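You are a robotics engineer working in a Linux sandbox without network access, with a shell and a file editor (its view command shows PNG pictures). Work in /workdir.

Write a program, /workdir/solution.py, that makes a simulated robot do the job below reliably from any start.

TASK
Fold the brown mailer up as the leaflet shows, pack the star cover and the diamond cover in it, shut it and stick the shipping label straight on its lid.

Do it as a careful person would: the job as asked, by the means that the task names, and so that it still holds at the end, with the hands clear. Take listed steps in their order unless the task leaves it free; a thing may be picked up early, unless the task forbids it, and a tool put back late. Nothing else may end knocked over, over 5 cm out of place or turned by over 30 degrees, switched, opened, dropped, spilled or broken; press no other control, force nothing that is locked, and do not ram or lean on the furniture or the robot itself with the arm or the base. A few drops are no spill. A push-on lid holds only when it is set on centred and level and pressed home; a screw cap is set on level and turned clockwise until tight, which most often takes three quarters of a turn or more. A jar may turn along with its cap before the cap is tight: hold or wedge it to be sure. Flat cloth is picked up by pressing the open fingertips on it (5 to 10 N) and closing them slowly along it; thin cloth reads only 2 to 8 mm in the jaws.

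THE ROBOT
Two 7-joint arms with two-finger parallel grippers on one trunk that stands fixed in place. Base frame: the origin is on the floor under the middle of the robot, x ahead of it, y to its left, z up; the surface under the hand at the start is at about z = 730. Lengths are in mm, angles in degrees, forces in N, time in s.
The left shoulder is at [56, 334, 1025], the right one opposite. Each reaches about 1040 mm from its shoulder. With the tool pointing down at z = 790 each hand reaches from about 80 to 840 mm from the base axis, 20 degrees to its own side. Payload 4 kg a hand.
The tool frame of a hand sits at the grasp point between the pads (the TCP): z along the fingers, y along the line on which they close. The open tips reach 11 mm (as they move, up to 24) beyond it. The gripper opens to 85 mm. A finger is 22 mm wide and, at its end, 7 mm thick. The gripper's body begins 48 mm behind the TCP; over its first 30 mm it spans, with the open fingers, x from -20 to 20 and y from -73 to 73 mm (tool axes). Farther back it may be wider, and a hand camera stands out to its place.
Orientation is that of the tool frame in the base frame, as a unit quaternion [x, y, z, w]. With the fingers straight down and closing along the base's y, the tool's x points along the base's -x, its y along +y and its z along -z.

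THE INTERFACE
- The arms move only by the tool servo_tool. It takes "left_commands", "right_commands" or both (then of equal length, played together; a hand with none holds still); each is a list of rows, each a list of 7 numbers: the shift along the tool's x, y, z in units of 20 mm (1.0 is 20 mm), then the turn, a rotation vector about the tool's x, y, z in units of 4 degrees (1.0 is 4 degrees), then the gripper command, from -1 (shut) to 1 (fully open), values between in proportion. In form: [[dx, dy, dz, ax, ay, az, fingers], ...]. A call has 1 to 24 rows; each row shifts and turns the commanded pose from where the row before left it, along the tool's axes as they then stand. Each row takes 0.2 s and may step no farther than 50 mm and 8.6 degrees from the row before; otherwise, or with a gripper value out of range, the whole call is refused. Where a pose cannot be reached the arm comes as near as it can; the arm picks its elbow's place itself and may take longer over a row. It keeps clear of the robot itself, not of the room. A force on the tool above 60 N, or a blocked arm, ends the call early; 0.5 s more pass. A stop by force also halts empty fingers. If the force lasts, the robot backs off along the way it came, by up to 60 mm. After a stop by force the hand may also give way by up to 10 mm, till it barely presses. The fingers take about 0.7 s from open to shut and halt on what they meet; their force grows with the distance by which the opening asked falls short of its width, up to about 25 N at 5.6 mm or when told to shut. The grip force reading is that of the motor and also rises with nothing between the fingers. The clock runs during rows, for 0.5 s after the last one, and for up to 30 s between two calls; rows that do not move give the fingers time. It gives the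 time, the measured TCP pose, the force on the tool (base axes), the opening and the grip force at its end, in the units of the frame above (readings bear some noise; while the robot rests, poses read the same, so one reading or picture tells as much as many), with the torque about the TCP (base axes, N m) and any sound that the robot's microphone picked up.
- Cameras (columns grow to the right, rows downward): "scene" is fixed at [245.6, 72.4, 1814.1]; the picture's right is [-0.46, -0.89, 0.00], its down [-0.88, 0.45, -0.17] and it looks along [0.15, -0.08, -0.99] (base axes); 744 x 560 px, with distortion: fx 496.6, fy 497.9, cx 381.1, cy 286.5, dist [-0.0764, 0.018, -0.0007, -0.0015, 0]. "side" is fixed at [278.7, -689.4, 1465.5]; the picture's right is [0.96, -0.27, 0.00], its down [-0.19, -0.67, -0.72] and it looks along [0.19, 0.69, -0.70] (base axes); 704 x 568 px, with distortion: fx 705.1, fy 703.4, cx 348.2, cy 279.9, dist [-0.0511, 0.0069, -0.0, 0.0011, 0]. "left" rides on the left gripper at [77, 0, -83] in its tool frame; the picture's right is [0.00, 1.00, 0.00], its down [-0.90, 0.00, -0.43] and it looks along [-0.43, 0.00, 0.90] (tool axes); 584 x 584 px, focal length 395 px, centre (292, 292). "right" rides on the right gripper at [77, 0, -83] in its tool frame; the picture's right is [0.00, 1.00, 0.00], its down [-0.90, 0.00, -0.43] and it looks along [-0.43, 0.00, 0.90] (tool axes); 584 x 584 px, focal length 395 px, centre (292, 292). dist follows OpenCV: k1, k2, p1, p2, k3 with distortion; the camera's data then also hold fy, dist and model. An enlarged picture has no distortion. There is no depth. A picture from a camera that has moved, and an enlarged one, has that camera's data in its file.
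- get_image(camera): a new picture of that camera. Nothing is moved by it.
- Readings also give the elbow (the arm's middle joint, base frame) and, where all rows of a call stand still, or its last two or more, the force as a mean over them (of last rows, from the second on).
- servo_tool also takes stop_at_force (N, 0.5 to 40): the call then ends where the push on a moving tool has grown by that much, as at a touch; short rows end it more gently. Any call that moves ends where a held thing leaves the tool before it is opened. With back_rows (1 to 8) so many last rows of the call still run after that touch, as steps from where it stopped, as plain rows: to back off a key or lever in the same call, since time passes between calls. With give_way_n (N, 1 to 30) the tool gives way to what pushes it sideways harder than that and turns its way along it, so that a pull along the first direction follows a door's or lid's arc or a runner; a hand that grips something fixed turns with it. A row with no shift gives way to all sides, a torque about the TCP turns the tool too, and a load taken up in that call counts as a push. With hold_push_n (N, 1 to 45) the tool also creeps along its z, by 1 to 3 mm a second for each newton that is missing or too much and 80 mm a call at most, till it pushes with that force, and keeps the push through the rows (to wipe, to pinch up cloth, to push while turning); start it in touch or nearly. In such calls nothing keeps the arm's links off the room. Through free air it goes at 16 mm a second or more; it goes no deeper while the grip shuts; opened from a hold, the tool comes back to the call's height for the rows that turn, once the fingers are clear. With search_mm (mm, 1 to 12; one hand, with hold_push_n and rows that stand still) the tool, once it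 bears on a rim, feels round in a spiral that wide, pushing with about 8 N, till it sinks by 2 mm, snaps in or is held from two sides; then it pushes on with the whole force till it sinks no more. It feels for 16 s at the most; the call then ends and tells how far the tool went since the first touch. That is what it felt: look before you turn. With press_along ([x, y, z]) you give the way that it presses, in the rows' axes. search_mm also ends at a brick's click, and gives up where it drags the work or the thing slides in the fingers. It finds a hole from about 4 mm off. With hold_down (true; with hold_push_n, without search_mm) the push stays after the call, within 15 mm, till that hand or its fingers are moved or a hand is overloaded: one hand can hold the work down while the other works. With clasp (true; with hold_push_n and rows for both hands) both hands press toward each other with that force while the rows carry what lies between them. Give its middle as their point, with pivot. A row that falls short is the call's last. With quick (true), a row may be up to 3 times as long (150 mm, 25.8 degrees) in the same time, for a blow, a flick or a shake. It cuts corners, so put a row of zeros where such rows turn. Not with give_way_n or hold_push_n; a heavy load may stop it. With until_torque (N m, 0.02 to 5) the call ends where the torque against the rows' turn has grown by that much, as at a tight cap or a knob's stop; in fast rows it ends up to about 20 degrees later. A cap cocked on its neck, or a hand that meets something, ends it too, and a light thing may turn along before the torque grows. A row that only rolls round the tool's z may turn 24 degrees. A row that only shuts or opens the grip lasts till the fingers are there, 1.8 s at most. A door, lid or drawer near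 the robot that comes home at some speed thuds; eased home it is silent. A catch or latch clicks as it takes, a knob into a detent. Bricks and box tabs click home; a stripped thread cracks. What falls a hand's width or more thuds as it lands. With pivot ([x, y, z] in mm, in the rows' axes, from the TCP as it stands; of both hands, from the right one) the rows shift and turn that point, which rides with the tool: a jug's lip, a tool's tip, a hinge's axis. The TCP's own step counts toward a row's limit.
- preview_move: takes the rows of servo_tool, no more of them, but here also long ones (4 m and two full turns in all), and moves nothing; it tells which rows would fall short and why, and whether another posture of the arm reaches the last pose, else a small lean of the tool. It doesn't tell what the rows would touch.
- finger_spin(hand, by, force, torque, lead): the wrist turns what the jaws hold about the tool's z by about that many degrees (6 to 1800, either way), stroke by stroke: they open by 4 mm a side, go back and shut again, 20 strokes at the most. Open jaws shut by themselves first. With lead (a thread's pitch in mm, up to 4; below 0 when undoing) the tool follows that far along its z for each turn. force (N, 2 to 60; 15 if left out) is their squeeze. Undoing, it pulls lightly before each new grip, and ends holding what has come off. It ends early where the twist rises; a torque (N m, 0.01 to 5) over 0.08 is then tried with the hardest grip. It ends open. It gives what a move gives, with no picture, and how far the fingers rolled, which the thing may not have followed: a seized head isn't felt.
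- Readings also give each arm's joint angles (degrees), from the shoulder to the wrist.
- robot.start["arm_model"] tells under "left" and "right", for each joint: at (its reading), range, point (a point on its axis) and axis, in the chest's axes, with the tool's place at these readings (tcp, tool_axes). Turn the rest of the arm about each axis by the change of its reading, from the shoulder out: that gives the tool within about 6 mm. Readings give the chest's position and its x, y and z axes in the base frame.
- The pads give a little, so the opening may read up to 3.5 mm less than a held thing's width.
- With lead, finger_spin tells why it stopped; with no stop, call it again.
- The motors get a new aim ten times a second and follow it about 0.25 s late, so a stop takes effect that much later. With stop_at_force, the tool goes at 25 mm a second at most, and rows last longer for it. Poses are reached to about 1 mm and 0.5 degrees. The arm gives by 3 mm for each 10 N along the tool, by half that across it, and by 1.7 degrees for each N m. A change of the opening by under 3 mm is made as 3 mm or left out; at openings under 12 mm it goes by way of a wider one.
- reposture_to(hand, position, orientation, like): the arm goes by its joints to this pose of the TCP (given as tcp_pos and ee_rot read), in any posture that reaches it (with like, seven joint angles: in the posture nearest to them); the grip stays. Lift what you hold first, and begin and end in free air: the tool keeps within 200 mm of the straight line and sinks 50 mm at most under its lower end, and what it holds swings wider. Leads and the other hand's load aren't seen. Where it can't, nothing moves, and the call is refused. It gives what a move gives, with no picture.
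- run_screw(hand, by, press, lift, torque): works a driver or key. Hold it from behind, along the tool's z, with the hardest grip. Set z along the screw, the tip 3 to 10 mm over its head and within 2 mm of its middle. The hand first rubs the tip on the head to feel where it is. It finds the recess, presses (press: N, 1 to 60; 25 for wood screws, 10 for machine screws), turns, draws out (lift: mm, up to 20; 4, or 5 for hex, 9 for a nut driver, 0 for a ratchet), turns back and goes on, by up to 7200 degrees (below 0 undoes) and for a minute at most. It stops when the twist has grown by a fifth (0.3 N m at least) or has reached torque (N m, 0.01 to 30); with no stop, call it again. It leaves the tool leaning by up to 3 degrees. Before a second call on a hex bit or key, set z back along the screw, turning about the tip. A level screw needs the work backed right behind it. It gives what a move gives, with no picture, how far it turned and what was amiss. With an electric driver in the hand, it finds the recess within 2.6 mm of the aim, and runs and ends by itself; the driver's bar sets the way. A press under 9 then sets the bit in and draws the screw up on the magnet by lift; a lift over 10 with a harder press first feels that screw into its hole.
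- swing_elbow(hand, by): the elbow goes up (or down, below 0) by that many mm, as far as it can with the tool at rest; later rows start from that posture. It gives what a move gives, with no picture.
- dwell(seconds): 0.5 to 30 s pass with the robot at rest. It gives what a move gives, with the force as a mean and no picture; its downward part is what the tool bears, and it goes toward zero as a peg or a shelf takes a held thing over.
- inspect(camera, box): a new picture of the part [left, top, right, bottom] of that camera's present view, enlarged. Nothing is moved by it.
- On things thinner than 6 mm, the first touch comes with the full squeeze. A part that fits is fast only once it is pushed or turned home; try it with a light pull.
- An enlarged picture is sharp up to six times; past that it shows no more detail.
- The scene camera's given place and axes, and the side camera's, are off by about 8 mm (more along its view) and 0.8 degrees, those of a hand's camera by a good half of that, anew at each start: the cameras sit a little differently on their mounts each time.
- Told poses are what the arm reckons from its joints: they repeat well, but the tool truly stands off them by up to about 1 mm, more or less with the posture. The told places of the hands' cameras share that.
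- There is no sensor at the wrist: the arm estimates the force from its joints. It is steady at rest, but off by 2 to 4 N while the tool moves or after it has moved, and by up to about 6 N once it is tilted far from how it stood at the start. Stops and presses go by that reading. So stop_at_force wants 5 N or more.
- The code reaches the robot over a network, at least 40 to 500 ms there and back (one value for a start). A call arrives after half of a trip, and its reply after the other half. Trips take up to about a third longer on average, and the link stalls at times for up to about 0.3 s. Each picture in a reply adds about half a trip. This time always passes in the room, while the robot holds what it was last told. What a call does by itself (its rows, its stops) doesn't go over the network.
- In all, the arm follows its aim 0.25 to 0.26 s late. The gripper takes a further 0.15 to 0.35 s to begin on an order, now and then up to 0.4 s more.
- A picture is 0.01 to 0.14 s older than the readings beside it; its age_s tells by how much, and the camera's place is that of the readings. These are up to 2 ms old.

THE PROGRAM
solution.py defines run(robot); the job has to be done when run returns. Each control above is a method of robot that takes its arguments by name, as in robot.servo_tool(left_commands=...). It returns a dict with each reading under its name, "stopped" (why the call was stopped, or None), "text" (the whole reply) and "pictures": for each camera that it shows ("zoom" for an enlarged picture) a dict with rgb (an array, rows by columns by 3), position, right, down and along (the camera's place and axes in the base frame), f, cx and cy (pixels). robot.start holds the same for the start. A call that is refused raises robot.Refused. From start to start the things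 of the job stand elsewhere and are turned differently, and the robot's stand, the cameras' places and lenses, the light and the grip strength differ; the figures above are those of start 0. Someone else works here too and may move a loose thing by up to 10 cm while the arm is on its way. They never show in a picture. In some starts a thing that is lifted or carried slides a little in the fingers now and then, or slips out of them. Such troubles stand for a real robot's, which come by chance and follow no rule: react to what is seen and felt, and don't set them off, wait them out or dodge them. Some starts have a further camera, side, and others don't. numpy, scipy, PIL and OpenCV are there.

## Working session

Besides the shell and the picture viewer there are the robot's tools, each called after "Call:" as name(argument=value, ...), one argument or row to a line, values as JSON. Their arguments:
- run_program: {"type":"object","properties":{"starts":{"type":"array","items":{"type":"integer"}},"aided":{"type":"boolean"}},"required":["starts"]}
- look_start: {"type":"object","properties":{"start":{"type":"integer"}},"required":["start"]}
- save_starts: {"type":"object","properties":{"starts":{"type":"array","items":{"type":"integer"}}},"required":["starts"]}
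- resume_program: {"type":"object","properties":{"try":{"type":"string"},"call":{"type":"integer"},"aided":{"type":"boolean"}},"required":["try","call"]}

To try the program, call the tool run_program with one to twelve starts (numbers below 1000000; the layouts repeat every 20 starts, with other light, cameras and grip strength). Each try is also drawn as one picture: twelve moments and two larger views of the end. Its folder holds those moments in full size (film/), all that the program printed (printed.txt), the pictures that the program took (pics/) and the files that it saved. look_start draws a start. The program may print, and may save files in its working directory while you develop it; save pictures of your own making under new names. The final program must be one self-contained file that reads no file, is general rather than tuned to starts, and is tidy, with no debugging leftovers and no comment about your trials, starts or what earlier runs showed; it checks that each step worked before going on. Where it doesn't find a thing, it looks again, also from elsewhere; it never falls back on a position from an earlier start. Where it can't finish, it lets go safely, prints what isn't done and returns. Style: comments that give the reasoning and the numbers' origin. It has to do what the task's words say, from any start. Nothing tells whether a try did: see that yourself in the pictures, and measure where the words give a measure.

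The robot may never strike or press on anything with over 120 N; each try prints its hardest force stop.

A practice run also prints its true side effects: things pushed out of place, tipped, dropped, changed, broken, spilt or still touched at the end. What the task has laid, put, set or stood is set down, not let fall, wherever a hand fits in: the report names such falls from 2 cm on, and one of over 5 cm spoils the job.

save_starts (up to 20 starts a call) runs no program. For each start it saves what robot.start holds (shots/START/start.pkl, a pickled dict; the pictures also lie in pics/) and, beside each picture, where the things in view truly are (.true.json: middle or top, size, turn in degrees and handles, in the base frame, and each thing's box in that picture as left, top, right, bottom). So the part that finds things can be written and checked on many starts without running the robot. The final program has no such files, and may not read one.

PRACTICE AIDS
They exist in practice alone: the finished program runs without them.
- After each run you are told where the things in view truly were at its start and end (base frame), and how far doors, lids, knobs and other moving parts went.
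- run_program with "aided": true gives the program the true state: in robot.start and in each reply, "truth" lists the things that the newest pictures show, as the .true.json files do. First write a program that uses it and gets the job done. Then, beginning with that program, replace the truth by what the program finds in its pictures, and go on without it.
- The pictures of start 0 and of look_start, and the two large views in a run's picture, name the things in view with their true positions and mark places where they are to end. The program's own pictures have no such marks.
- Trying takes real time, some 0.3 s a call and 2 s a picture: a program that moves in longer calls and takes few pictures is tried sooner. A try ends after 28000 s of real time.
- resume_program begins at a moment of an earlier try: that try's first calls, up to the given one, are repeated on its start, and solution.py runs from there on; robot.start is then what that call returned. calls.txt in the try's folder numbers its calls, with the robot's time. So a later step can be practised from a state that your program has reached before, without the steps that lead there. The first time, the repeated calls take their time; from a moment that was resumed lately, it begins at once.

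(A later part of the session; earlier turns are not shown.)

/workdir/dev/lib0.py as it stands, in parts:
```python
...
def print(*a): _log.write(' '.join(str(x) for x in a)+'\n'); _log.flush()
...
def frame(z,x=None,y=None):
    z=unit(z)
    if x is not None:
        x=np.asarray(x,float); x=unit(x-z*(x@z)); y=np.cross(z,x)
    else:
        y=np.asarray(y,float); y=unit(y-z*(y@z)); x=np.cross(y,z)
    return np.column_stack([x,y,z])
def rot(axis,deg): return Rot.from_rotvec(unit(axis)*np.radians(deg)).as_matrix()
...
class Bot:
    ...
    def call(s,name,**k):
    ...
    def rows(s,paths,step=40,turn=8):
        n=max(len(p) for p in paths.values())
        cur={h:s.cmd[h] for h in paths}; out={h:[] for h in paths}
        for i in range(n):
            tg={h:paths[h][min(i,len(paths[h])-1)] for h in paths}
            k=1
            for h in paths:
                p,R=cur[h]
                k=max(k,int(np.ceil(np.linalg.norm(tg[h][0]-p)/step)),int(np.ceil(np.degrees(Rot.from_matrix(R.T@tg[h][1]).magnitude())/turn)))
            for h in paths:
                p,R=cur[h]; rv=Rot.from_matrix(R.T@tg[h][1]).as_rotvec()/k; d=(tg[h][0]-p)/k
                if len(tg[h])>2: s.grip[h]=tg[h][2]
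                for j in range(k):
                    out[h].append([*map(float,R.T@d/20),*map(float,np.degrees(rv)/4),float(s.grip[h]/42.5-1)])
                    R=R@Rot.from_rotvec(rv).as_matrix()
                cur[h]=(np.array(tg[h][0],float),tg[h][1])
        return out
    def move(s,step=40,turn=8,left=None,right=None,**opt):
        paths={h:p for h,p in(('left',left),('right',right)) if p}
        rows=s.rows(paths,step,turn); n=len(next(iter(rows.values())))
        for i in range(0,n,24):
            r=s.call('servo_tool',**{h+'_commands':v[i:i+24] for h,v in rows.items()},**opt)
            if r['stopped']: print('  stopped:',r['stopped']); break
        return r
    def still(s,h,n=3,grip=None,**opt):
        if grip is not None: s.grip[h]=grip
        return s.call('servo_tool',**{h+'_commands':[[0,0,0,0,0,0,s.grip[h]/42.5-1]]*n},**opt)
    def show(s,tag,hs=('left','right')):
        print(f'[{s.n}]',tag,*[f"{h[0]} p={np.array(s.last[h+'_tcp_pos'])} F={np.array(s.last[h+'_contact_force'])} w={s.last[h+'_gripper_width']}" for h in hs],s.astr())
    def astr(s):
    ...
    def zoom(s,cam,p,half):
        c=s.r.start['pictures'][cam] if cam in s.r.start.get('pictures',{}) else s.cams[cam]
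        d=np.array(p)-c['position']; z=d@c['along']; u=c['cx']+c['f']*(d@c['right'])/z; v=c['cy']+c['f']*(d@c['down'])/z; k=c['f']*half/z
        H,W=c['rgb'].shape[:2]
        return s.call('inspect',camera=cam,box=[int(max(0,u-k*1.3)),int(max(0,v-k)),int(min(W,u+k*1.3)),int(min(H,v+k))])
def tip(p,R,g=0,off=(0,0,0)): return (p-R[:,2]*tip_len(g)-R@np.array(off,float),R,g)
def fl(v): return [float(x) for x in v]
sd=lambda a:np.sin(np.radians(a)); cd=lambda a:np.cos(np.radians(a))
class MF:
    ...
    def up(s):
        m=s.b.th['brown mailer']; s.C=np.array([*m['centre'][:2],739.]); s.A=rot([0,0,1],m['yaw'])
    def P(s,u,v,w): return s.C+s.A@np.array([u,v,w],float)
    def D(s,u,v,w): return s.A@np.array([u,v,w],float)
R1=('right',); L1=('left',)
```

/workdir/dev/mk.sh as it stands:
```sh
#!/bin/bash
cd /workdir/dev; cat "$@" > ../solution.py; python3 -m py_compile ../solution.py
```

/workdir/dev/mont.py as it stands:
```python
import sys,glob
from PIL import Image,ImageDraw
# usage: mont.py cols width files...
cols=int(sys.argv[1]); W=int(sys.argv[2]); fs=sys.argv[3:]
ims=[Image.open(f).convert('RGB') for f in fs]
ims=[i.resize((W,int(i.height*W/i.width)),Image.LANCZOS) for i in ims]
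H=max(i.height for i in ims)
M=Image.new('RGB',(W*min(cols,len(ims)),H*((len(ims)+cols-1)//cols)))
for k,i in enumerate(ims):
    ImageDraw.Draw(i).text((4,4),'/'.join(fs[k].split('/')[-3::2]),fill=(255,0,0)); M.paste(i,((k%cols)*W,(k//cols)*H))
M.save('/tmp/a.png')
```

```bash
cd /workdir/dev && python3 - <<'E'
s=open('lib0.py').read()
s=s.replace("""            if r['stopped']: print('  stopped:',r['stopped']); break
""","""            if r['stopped']:
                print('  stopped:',r['stopped'][:80])
                if 'left the tool' in r['stopped']:
                    k=i+int(r['stopped'].split()[3])-1; j=s.owner[min(k,len(s.owner)-1)]
                    return s.move(step,turn,**{h:p[min(j,len(p)-1):] for h,p in paths.items()},**opt)
                break
""")
s=s.replace("out={h:[] for h in paths}\n","out={h:[] for h in paths}; s.owner=[]\n").replace("            for h in paths:\n                p,R=cur[h]; rv=","            s.owner+=[i]*k\n            for h in paths:\n                p,R=cur[h]; rv=")
open('lib0.py','w').write(s)
E
cat > e1.py <<'E'
def run(robot):
    b=Bot(robot); b.call('get_image',camera='side'); M=MF(b); P,D=M.P,M.D
    p,R=b.cmd['right']; b.show('start')
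    b.move(right=[(p+D(0,-70,0),R)],step=6); b.show('free',R1)
    R=frame(D(-sd(20),0,-cd(20)),x=D(0,-1,0))
    pl,RL=b.cmd['left']
    b.move(left=[(pl+D(0,0,15),RL),tip(P(-40,45,20),RL,85),tip(P(-40,45,12),RL,85)],right=[(p+D(0,-70,50),b.cmd['right'][1])]); b.still('left',2)
    b.still('left',8,hold_push_n=30,hold_down=True,press_along=fl(RL.T@[0,0,-1])); b.show('hold'); M.up()
    off=(-11,0,0)
    b.move(right=[tip(P(60,-135,90),R,0,off),tip(P(60,-135,25),R,0,off)]); b.show('free later',R1)
    Ra=lambda a: rot(D(1,0,0),np.clip((a-75)*.8,10,35))@R
    arc=lambda a,r=52: tip(P(60,-57.5-r*cd(a)-1.5*sd(a),1.5+r*sd(a)-1.5*cd(a)),Ra(a),0,off if a<125 else (11,0,0) if a>150 else (0,0,0))
    for a in (105,120,140,165):
        M.up()
        b.move(right=[tip(P(60,-115,28),Ra(0),0,off)]+[arc(x) for x in np.linspace(60,a,12)]); b.show(f'arc {a}',R1)
        b.move(right=[arc(x) for x in np.linspace(a,60,12)]+[tip(P(60,-120,28),Ra(0),0,off)],step=10); b.show(f'  free',R1)
    b.call('dwell',seconds=20); b.show('  later',R1)
E
./mk.sh lib0.py e1.py
```

```text
(no output)
```

Call:
resume_program(
  try="010_start7",
  call=25,
  aided=true,
)

```text
start 7: the program ran to its end; ended at 116 s after 16 calls; force stops 0; side effects: po box is still touched; po box back is still touched; picture: runs/011_start7/film.png
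truly, at the start (base frame, mm): brown mailer middle [554.0, -1.0, 740.0], turned -90.0 degrees; star cover middle [585.0, 289.0, 748.0], turned -90.0 degrees; brown mailer inside top [558.0, -1.0, 742.0], turned -90.0 degrees; diamond cover middle [585.0, 379.0, 748.0], turned -90.0 degrees; shipping label middle [577.0, -336.0, 814.0], turned -90.0 degrees; brown mailer left inner wall middle [555.0, 203.0, 740.0], turned to 0.0 degrees (shut 90.0, open 0.0); brown mailer left wall top middle [555.0, 169.0, 740.0], turned to 0.0 degrees (shut 90.0, open 0.0); brown mailer left front ear middle [467.0, 125.0, 740.0], turned to -0.0 degrees (shut 90.0, open 0.0); brown mailer right front ear middle [466.0, -126.0, 740.0], turned to -0.0 degrees (shut 90.0, open 0.0); brown mailer left outer wall middle [555.0, 134.0, 740.0], turned to -0.0 degrees (shut 90.0, open 0.0); brown mailer front wall middle [465.0, 0.0, 740.0], turned to 0.0 degrees (shut 90.0, open 0.0); brown mailer right outer wall middle [554.0, -136.0, 740.0], turned to -0.0 degrees (shut 90.0, open 0.0); brown mailer right wall top middle [554.0, -171.0, 740.0], turned to 0.0 degrees (shut 90.0, open 0.0); brown mailer right inner wall middle [554.0, -205.0, 740.0], turned to 0.0 degrees (shut 90.0, open 0.0); brown mailer left back ear middle [642.0, 125.0, 740.0], turned to 0.0 degrees (shut 90.0, open 0.0); brown mailer right back ear middle [641.0, -126.0, 740.0], turned to 0.0 degrees (shut 90.0, open 0.0)
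truly, at the end (base frame, mm): brown mailer middle [558.0, 11.0, 740.0], turned -69.0 degrees; star cover middle [585.0, 289.0, 748.0], turned -90.0 degrees; brown mailer inside top [562.0, 12.0, 742.0], turned -69.0 degrees; diamond cover middle [585.0, 379.0, 748.0], turned -90.0 degrees; shipping label middle [578.0, -336.0, 814.0], turned -90.0 degrees; brown mailer back wall middle [642.0, 43.0, 740.0], turned to -0.0 degrees (shut 90.0, open 0.0); white work board middle [639.0, -1.0, 734.0], turned -90.0 degrees; brown mailer front wall middle [493.0, -14.0, 769.0], turned to 67.2 degrees (shut 90.0, open 0.0); brown mailer left back ear middle [595.0, 160.0, 741.0], turned to 0.1 degrees (shut 90.0, open 0.0); brown mailer left outer wall middle [510.0, 137.0, 741.0], turned to 0.0 degrees (shut 90.0, open 0.0); brown mailer right front ear middle [539.0, -131.0, 768.0], turned to 0.0 degrees (shut 90.0, open 0.0); brown mailer left front ear middle [449.0, 103.0, 768.0], turned to 0.0 degrees (shut 90.0, open 0.0); brown mailer left wall top middle [497.0, 170.0, 741.0], turned to -0.0 degrees (shut 90.0, open 0.0); brown mailer lid middle [723.0, 74.0, 740.0], turned to 0.0 degrees (shut 90.0, open 0.0); brown mailer right back ear middle [685.0, -75.0, 741.0], turned to 0.1 degrees (shut 90.0, open 0.0); brown mailer right outer wall middle [607.0, -115.0, 741.0], turned to 0.0 degrees (shut 90.0, open 0.0)
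truly, parts that move: brown mailer left inner wall turns from 90 (shut) to 0 (open) degrees: 0 at the start, 0 to 0 on the way, 0 at the end; brown mailer left wall top turns from 90 (shut) to 0 (open) degrees: 0 at the start, 0 to 0 on the way, -0 at the end; brown mailer left front ear turns from 90 (shut) to 0 (open) degrees: -0 at the start, -0 to -0 on the way, 0 at the end; brown mailer right front ear turns from 90 (shut) to 0 (open) degrees: -0 at the start, -0 to -0 on the way, 0 at the end; brown mailer left outer wall turns from 90 (shut) to 0 (open) degrees: -0 at the start, -0 to 0.1 on the way, 0 at the end; brown mailer front wall turns from 90 (shut) to 0 (open) degrees: 0 at the start, 0 to 118 on the way, 67.2 at the end; brown mailer right outer wall turns from 90 (shut) to 0 (open) degrees: -0 at the start, -0 to 0.1 on the way, 0 at the end; brown mailer right wall top turns from 90 (shut) to 0 (open) degrees: 0 at the start, 0 to 0 on the way, -0 at the end
```

```bash
cd /workdir; R=$(ls -d runs/* | tail -1); cat $R/log.txt | sed 's/w=0.0 //'
```

```text
[1] start l p=[554.   21.8 756.4] F=[ 1.4  3.  29.1] w=86.3 r p=[501.9 -46.5 797.7] F=[-4.8  0.6  1.2] w=85.3 M[523, -1, 740] -88.0 t0 fw=85.2
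[2] free r p=[434.2 -50.2 797.6] F=[ 0.9 -0.1 -0.7] w=85.3 M[523, -1, 740] -88.0 t0 fw=42.4
  stopped: stopped in row 4 (left hand): the held thing left the tool; the commanded pose i
[6] hold l p=[568.   45.9 756.6] F=[-5.6  5.6 29.9] w=86.1 r p=[431.3 -49.3 847.7] F=[ 0.7 -0.9  0.1] w=85.3 M[526, 7, 740] -88.0 t0 fw=42.2
[7] free later r p=[383.2 -67.2 786.9] F=[ 0.3 -0.2  0.7] M[526, 7, 740] -88.0 t0 fw=42.2
[8] arc 105 r p=[462.1 -64.2 806.6] F=[-4.2  0.1 -2.7] M[526, 7, 740] -88.0 t0 fw=105.2
[9]   free r p=[394.2 -67.3 786.9] F=[ 0.2  1.3 -1.5] M[526, 7, 740] -88.0 t0 fw=53.2
[10] arc 120 r p=[470.5 -63.4 801.2] F=[-9.3 -0.8  1.8] M[527, 6, 740] -88.0 t0 fw=115.5
[11]   free r p=[394.6 -66.7 786.6] F=[-0.1 -1.1 -1.4] M[527, 6, 740] -88.0 t0 fw=60.4
[12] arc 140 r p=[490.5 -65.4 800.4] F=[-19.5  -6.2  11.1] M[538, 7, 740] -82.0 t0 fw=117.6
[13]   free r p=[395.2 -68.2 787.1] F=[ 0.2 -0.6 -0.5] M[538, 7, 740] -82.0 t0 fw=64.9
[14] arc 165 r p=[526.7 -65.3 798.7] F=[-30.1 -10.6  32.5] M[559, 11, 740] -69.0 t0 fw=118.0
[15]   free r p=[413.6 -79.9 787.1] F=[-1.   0.5 -0.4] M[559, 11, 740] -69.0 t0 fw=67.2
[16]   later r p=[413.6 -79.8 787. ] F=[-1.   0.5 -0.4] M[558, 11, 740] -69.0 t0 fw=67.2
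```

```bash
cd /workdir/dev && python3 - <<'E'
s=open('e1.py').read()
a=s.index("    for a in (105,120")
s=s[:a]+"""    a=113
    for hold in (0,0,0,0,10,30,60,0):
        M.up()
        b.move(right=[tip(P(60,-115,28),Ra(0),0,off)]+[arc(x) for x in np.linspace(60,a,6)])
        for k in range(int(np.ceil(hold/30))): b.call('dwell',seconds=min(30,hold))
        b.show(f'arc hold {hold}',R1)
        b.move(right=[arc(x) for x in np.linspace(a,60,6)]+[tip(P(60,-115,28),Ra(0),0,off)],step=15); b.show(f'  free',R1)
    b.call('dwell',seconds=20); b.show('  later',R1)
"""
open('e1.py','w').write(s)
E
./mk.sh lib0.py e1.py
```

```text
(no output)
```

Call:
resume_program(
  try="010_start7",
  call=25,
  aided=true,
)

```text
start 7: the program ran to its end; ended at 233 s after 28 calls; force stops 0; side effects: po box is still touched; po box back is still touched; picture: runs/012_start7/film.png
truly, at the start (base frame, mm): brown mailer middle [554.0, -1.0, 740.0], turned -90.0 degrees; star cover middle [585.0, 289.0, 748.0], turned -90.0 degrees; brown mailer inside top [558.0, -1.0, 742.0], turned -90.0 degrees; diamond cover middle [585.0, 379.0, 748.0], turned -90.0 degrees; shipping label middle [577.0, -336.0, 814.0], turned -90.0 degrees; brown mailer left inner wall middle [555.0, 203.0, 740.0], turned to 0.0 degrees (shut 90.0, open 0.0); brown mailer left wall top middle [555.0, 169.0, 740.0], turned to 0.0 degrees (shut 90.0, open 0.0); brown mailer left front ear middle [467.0, 125.0, 740.0], turned to -0.0 degrees (shut 90.0, open 0.0); brown mailer right front ear middle [466.0, -126.0, 740.0], turned to -0.0 degrees (shut 90.0, open 0.0); brown mailer left outer wall middle [555.0, 134.0, 740.0], turned to -0.0 degrees (shut 90.0, open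 0.0); brown mailer front wall middle [465.0, 0.0, 740.0], turned to 0.0 degrees (shut 90.0, open 0.0); brown mailer right outer wall middle [554.0, -136.0, 740.0], turned to -0.0 degrees (shut 90.0, open 0.0); brown mailer right wall top middle [554.0, -171.0, 740.0], turned to 0.0 degrees (shut 90.0, open 0.0); brown mailer right inner wall middle [554.0, -205.0, 740.0], turned to 0.0 degrees (shut 90.0, open 0.0); brown mailer left back ear middle [642.0, 125.0, 740.0], turned to 0.0 degrees (shut 90.0, open 0.0); brown mailer right back ear middle [641.0, -126.0, 740.0], turned to 0.0 degrees (shut 90.0, open 0.0)
truly, at the end (base frame, mm): brown mailer middle [528.0, 6.0, 740.0], turned -88.0 degrees; star cover middle [586.0, 289.0, 748.0], turned -90.0 degrees; brown mailer inside top [532.0, 6.0, 742.0], turned -88.0 degrees; diamond cover middle [586.0, 379.0, 748.0], turned -90.0 degrees; shipping label middle [578.0, -336.0, 814.0], turned -90.0 degrees; brown mailer back wall middle [617.0, 8.0, 740.0], turned to -0.0 degrees (shut 90.0, open 0.0); brown mailer right front ear middle [462.0, -122.0, 768.0], turned to 0.0 degrees (shut 90.0, open 0.0); white work board middle [640.0, -2.0, 734.0], turned -90.0 degrees; brown mailer front wall middle [458.0, 4.0, 769.0], turned to 67.5 degrees (shut 90.0, open 0.0); brown mailer left back ear middle [612.0, 133.0, 741.0], turned to 0.1 degrees (shut 90.0, open 0.0); brown mailer left outer wall middle [524.0, 141.0, 740.0], turned to 0.0 degrees (shut 90.0, open 0.0); brown mailer lid middle [704.0, 11.0, 740.0], turned to 0.0 degrees (shut 90.0, open 0.0); brown mailer left wall top middle [523.0, 175.0, 740.0], turned to -0.0 degrees (shut 90.0, open 0.0); brown mailer left front ear middle [455.0, 129.0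, 768.0], turned to 0.0 degrees (shut 90.0, open 0.0); brown mailer right outer wall middle [532.0, -129.0, 741.0], turned to 0.0 degrees (shut 90.0, open 0.0); brown mailer left lid wing middle [701.0, 126.0, 741.0], turned to 0.0 degrees (shut 90.0, open 0.0)
truly, parts that move: brown mailer left inner wall turns from 90 (shut) to 0 (open) degrees: 0 at the start, 0 to 0 on the way, 0 at the end; brown mailer left wall top turns from 90 (shut) to 0 (open) degrees: 0 at the start, 0 to 0 on the way, -0 at the end; brown mailer left front ear turns from 90 (shut) to 0 (open) degrees: -0 at the start, -0 to -0 on the way, 0 at the end; brown mailer right front ear turns from 90 (shut) to 0 (open) degrees: -0 at the start, -0 to -0 on the way, 0 at the end; brown mailer left outer wall turns from 90 (shut) to 0 (open) degrees: -0 at the start, -0 to 0.1 on the way, 0 at the end; brown mailer front wall turns from 90 (shut) to 0 (open) degrees: 0 at the start, 0 to 114.8 on the way, 67.5 at the end; brown mailer right outer wall turns from 90 (shut) to 0 (open) degrees: -0 at the start, -0 to 0.1 on the way, 0 at the end; brown mailer right wall top turns from 90 (shut) to 0 (open) degrees: 0 at the start, 0 to 0 on the way, -0 at the end
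```

```bash
cd /workdir; R=$(ls -d runs/* | tail -1); cat $R/log.txt | sed 's/w=0.0 //' | tail -17
```

```text
[8] arc hold 0 r p=[468.2 -63.5 804.4] F=[-5.   0.  -3.8] M[526, 7, 740] -88.0 t0 fw=113.6
[9]   free r p=[399.6 -66.9 787.5] F=[ 0.3 -0.9  0. ] M[526, 7, 740] -88.0 t0 fw=57.5
[10] arc hold 0 r p=[468.7 -63.5 804.3] F=[-2.8 -0.5 -2.2] M[526, 7, 740] -88.0 t0 fw=113.5
[11]   free r p=[398.8 -66.3 787.7] F=[-0.3  0.5 -1.1] M[526, 7, 740] -88.0 t0 fw=60.9
[12] arc hold 0 r p=[468.8 -63.  804.2] F=[-2.6  0.6 -0.8] M[526, 6, 740] -88.0 t0 fw=113.9
[13]   free r p=[399.7 -66.6 787.9] F=[ 1.   0.4 -1.7] M[526, 6, 740] -88.0 t0 fw=62.9
[14] arc hold 0 r p=[469.7 -64.7 804.6] F=[-4.2 -1.1 -2. ] M[526, 6, 740] -88.0 t0 fw=114.1
[15]   free r p=[399.6 -67.7 787.6] F=[-0.4 -0.1 -2.4] M[526, 6, 740] -88.0 t0 fw=64.2
[17] arc hold 10 r p=[469.5 -64.7 804.1] F=[-2.1  0.9  1. ] M[527, 6, 740] -88.0 t0 fw=113.8
[18]   free r p=[399.7 -67.4 788.3] F=[ 0.7 -1.1  0.3] M[527, 6, 740] -88.0 t0 fw=66.6
[20] arc hold 30 r p=[470.5 -65.1 804.3] F=[-2.4  1.4 -0.4] M[527, 6, 740] -88.0 t0 fw=114.3
[21]   free r p=[400.8 -67.8 787.9] F=[ 1.3 -2.3 -2.3] M[527, 6, 740] -88.0 t0 fw=67.3
[24] arc hold 60 r p=[470.9 -65.3 803.7] F=[-2.7 -1.5 -0.6] M[528, 6, 740] -88.0 t0 fw=114.3
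[25]   free r p=[401.2 -68.  787.8] F=[ 0.3 -1.5  0.2] M[528, 6, 740] -88.0 t0 fw=67.5
[26] arc hold 0 r p=[471.4 -64.1 804.5] F=[-2.7 -0.3 -2.6] M[528, 6, 740] -88.0 t0 fw=114.5
[27]   free r p=[402.8 -67.3 788.3] F=[ 0.8 -0.5 -0.8] M[528, 6, 740] -88.0 t0 fw=67.5
[28]   later r p=[402.  -67.4 787.7] F=[ 0.7 -0.4 -1.1] M[528, 6, 740] -88.0 t0 fw=67.5
```

```bash
cd /workdir/dev && cat > e1.py <<'E'
def run(robot):
    b=Bot(robot); M=MF(b); P,D=M.P,M.D
    R0=frame(D(0,0,-1),x=D(0,-1,0))
    b.move(left=[(P(-400,0,250),R0)],right=[(P(400,0,250),R0)])
    pics=[]
    for u,v,h in((0,80,260),(170,0,95),(90,-80,95),(90,110,95),(90,220,95),(-170,0,95)):
        pics.append(b.zoom('scene',P(u,v,3),h)['pictures']['zoom'])
    pickle.dump((pics,M.C,M.A),open('tiles.pkl','wb'))
    def look(target,R,dist,boxes):
        cam=target-R@np.array([-.43,0,.9])*dist
        b.move(right=[(cam-R@[77,0,-83],R)]); b.still('right',2)
        for bx in boxes: b.call('inspect',camera='right',box=bx)
    look(P(235,-28,2),R0,140,[[242,242,342,342]])
    look(P(96,-28,2),R0,140,[[242,242,342,342]])
    b.move(right=[(P(200,0,200),R0)])
    b.zoom('side',P(335,20,60),80)
    R=frame(D(.75,.35,-.55),x=D(0,0,1))
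    b.move(right=[(P(450,100,300),R0)])
    R=frame(D(.85,0,-.5),x=D(0,-1,0))
    b.move(left=[(P(100,-20,150),R),(P(170,-20,55),R)])
    b.call('get_image',camera='left')
E
./mk.sh lib0.py e1.py
```

```text
(no output)
```

Call:
run_program(
  starts=[10],
  aided=true,
)

```text
start 10: the program ran to its end; ended at 19 s after 18 calls; force stops 1, the hardest at 78 N; side effects: none; picture: runs/013_start10/film.png
truly, at the start (base frame, mm): brown mailer middle [444.0, -40.0, 740.0], turned -90.0 degrees; star cover middle [476.0, 249.0, 748.0], turned -90.0 degrees; brown mailer inside top [448.0, -41.0, 742.0], turned -90.0 degrees; diamond cover middle [477.0, 339.0, 748.0], turned -90.0 degrees; shipping label middle [465.0, -376.0, 814.0], turned -90.0 degrees; brown mailer right back ear middle [531.0, -167.0, 740.0], turned to 0.0 degrees (shut 90.0, open 0.0); brown mailer right outer wall middle [443.0, -175.0, 740.0], turned to -0.0 degrees (shut 90.0, open 0.0); brown mailer right wall top middle [443.0, -210.0, 740.0], turned to 0.0 degrees (shut 90.0, open 0.0); brown mailer right lid wing middle [620.0, -157.0, 740.0], turned to 0.0 degrees (shut 90.0, open 0.0); brown mailer back wall middle [533.0, -41.0, 740.0], turned to -0.0 degrees (shut 90.0, open 0.0); brown mailer right inner wall middle [442.0, -245.0, 740.0], turned to 0.0 degrees (shut 90.0, open 0.0); white work board middle [529.0, -41.0, 734.0], turned -90.0 degrees; brown mailer lid middle [620.0, -42.0, 740.0], turned to -0.0 degrees (shut 90.0, open 0.0); brown mailer left inner wall middle [446.0, 164.0, 740.0], turned to 0.0 degrees (shut 90.0, open 0.0); brown mailer right front ear middle [355.0, -165.0, 740.0], turned to -0.0 degrees (shut 90.0, open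 0.0); label feeder middle [502.0, -376.0, 776.0], turned -90.0 degrees
truly, at the end (base frame, mm): brown mailer middle [444.0, -40.0, 740.0], turned -90.0 degrees; star cover middle [476.0, 249.0, 748.0], turned -90.0 degrees; brown mailer inside top [448.0, -40.0, 742.0], turned -90.0 degrees; diamond cover middle [477.0, 339.0, 748.0], turned -90.0 degrees; shipping label middle [465.0, -375.0, 814.0], turned -91.0 degrees; brown mailer right wall top middle [443.0, -210.0, 740.0], turned to 0.0 degrees (shut 90.0, open 0.0); brown mailer right inner wall middle [442.0, -245.0, 740.0], turned to 0.0 degrees (shut 90.0, open 0.0); brown mailer right outer wall middle [443.0, -175.0, 740.0], turned to -0.0 degrees (shut 90.0, open 0.0); brown mailer right front ear middle [355.0, -165.0, 740.0], turned to -0.0 degrees (shut 90.0, open 0.0); brown mailer right back ear middle [531.0, -167.0, 740.0], turned to 0.0 degrees (shut 90.0, open 0.0); label feeder middle [502.0, -376.0, 776.0], turned -91.0 degrees; brown mailer front wall middle [355.0, -40.0, 740.0], turned to 0.0 degrees (shut 90.0, open 0.0); white work board middle [529.0, -41.0, 734.0], turned -90.0 degrees; brown mailer back wall middle [533.0, -41.0, 740.0], turned to -0.0 degrees (shut 90.0, open 0.0); brown mailer right lid wing middle [620.0, -157.0, 740.0], turned to 0.0 degrees (shut 90.0, open 0.0); brown mailer lid middle [620.0, -42.0, 740.0], turned to 0.0 degrees (shut 90.0, open 0.0)
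truly, parts that move: brown mailer right back ear turns from 90 (shut) to 0 (open) degrees: 0 at the start, 0 to 0 on the way, 0 at the end; brown mailer right outer wall turns from 90 (shut) to 0 (open) degrees: -0 at the start, -0 to -0 on the way, -0 at the end; brown mailer right wall top turns from 90 (shut) to 0 (open) degrees: 0 at the start, 0 to 0 on the way, 0 at the end; brown mailer right lid wing turns from 90 (shut) to 0 (open) degrees: 0 at the start, 0 to 0 on the way, 0 at the end; brown mailer back wall turns from 90 (shut) to 0 (open) degrees: -0 at the start, -0 to -0 on the way, -0 at the end; brown mailer right inner wall turns from 90 (shut) to 0 (open) degrees: 0 at the start, 0 to 0 on the way, 0 at the end; brown mailer lid turns from 90 (shut) to 0 (open) degrees: -0 at the start, -0 to -0 on the way, 0 at the end; brown mailer left inner wall turns from 90 (shut) to 0 (open) degrees: 0 at the start, 0 to 0 on the way, 0 at the end
```

```bash
cd /workdir; R=$(ls -d runs/* | tail -1); cat $R/log.txt; python3 dev/mont.py 4 450 $(ls $R/pics/*.png | tail -4); cat > /tmp/r.py <<'E'
import pickle,numpy as np,cv2,sys
pics,C,A=pickle.load(open(sys.argv[1]+'/tiles.pkl','rb'))
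def rect(c,u0,u1,v0,v1,S):
    U,V=np.meshgrid(np.arange(u0,u1,1/S),np.arange(v1,v0,-1/S)); X=C+U[...,None]*A[:,0]+V[...,None]*A[:,1]+[0,0,2.7]-c['position']
    d=X@c['along']; u=c['cx']-.5+c['f']*(X@c['right'])/d; v=c['cy']-.5+c['f']*(X@c['down'])/d
    return cv2.remap(c['rgb'],u.astype('f4'),v.astype('f4'),cv2.INTER_CUBIC)[...,::-1].copy()
S=4
im=rect(pics[0],-280,280,-160,330,S)
for c in pics[1:]:
    t=rect(c,-280,280,-160,330,S); m=cv2.erode((t.sum(2)>0).astype('u1'),np.ones((15,15)))>0; im[m]=t[m]
cv2.imwrite('/workdir/dev/blank.png',im)
E
python3 /tmp/r.py $R
```

```text
  stopped: stopped in row 7 (right hand): the force on the tool passed its limit at 78 N (t
```

View /tmp/a.png

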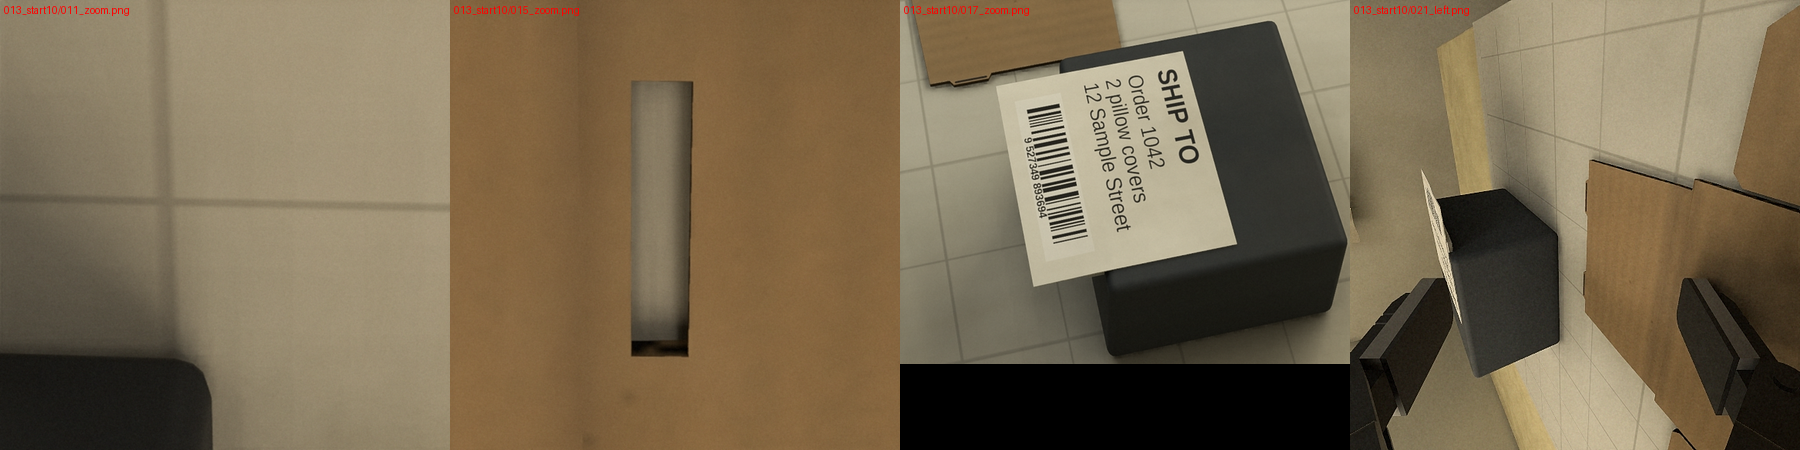

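```bash
cd /workdir; cat > /tmp/o.py <<'E'
import cv2,numpy as np
im=cv2.imread('dev/blank.png'); S=4
f=im.astype(float)+1
m=((f[...,2]-f[...,0])/(f[...,2]+f[...,0])>0.24).astype('u1')
m=cv2.morphologyEx(m,cv2.MORPH_OPEN,np.ones((3,3)))
n,l=cv2.connectedComponents(m); m=(l==l[330*S,280*S]).astype('u1')
cs,_=cv2.findContours(m,cv2.RETR_CCOMP,cv2.CHAIN_APPROX_NONE)
for c in cs:
    if cv2.contourArea(c)<400: continue
    a=cv2.approxPolyDP(c,2.6,True)[:,0]/S; a=np.c_[a[:,0]-280,330-a[:,1]]
    print(' '.join(f'({x:.1f},{y:.1f})' for x,y in a if x>-12 or x<-200 or len(a)<12))
cv2.imwrite('/tmp/a.png',cv2.rotate(im[30*S:465*S,260*S:530*S],cv2.ROTATE_90_CLOCKWISE))
E
python3 /tmp/o.py
```

```text
(-240.0,45.0) (-240.5,32.0) (-239.8,30.0) (-240.5,29.8) (-240.5,26.8) (-237.5,23.8) (-238.2,-13.8) (-241.2,-16.0) (-241.0,-18.8) (-240.2,-17.2) (-240.0,-19.0) (-240.8,-19.2) (-241.2,-29.2) (-240.2,-29.5) (-240.2,-32.5) (-241.2,-30.0) (-241.5,-34.2) (-238.5,-37.5) (-238.5,-46.8) (-9.8,-111.0) (-3.0,-109.5) (1.0,-110.8) (3.5,-113.0) (7.5,-120.8) (97.2,-122.2) (97.8,-120.2) (125.0,-119.0) (150.5,-105.2) (151.2,-67.5) (146.5,-62.8) (99.0,-62.2) (98.8,-60.2) (102.0,-59.5) (107.5,-61.2) (165.0,-61.8) (166.2,-57.5) (231.5,-55.8) (232.8,-55.0) (233.0,-45.5) (236.0,-43.0) (236.2,-24.5) (233.5,-22.2) (234.2,15.2) (237.2,18.0) (236.8,24.5) (235.8,24.8) (236.8,25.0) (237.5,36.0) (234.5,38.8) (234.5,48.5) (167.8,52.8) (167.0,57.0) (109.5,58.8) (103.5,57.2) (100.8,58.5) (101.0,59.8) (148.8,58.8) (153.8,63.5) (154.0,101.5) (129.8,115.8) (102.8,118.0) (100.5,121.2) (94.0,121.8) (94.5,123.2) (102.2,124.2) (110.2,127.8) (121.0,135.2) (134.2,149.5) (148.2,170.0) (148.8,206.2) (96.0,226.8) (96.0,232.5) (94.8,233.8) (90.2,234.8) (91.0,270.0) (89.5,277.0) (85.2,283.8) (77.0,289.2) (70.0,290.8) (-236.0,57.5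) (-237.0,57.0) (-237.0,47.5)
(93.5,-19.5) (97.2,-20.0) (97.0,-42.2) (96.2,-43.8) (93.0,-43.8) (92.2,-42.5)
(-98.8,-15.5) (-97.5,-16.2) (-98.0,-39.2) (-99.5,-40.0) (-102.5,-39.0) (-102.0,-16.2)
(94.8,41.5) (97.8,41.5) (98.5,40.2) (98.0,18.5) (97.2,17.2) (93.5,18.0) (93.8,38.5)
(-100.5,45.0) (-96.2,44.5) (-96.5,24.2) (-97.5,21.0) (-101.5,21.8)
```

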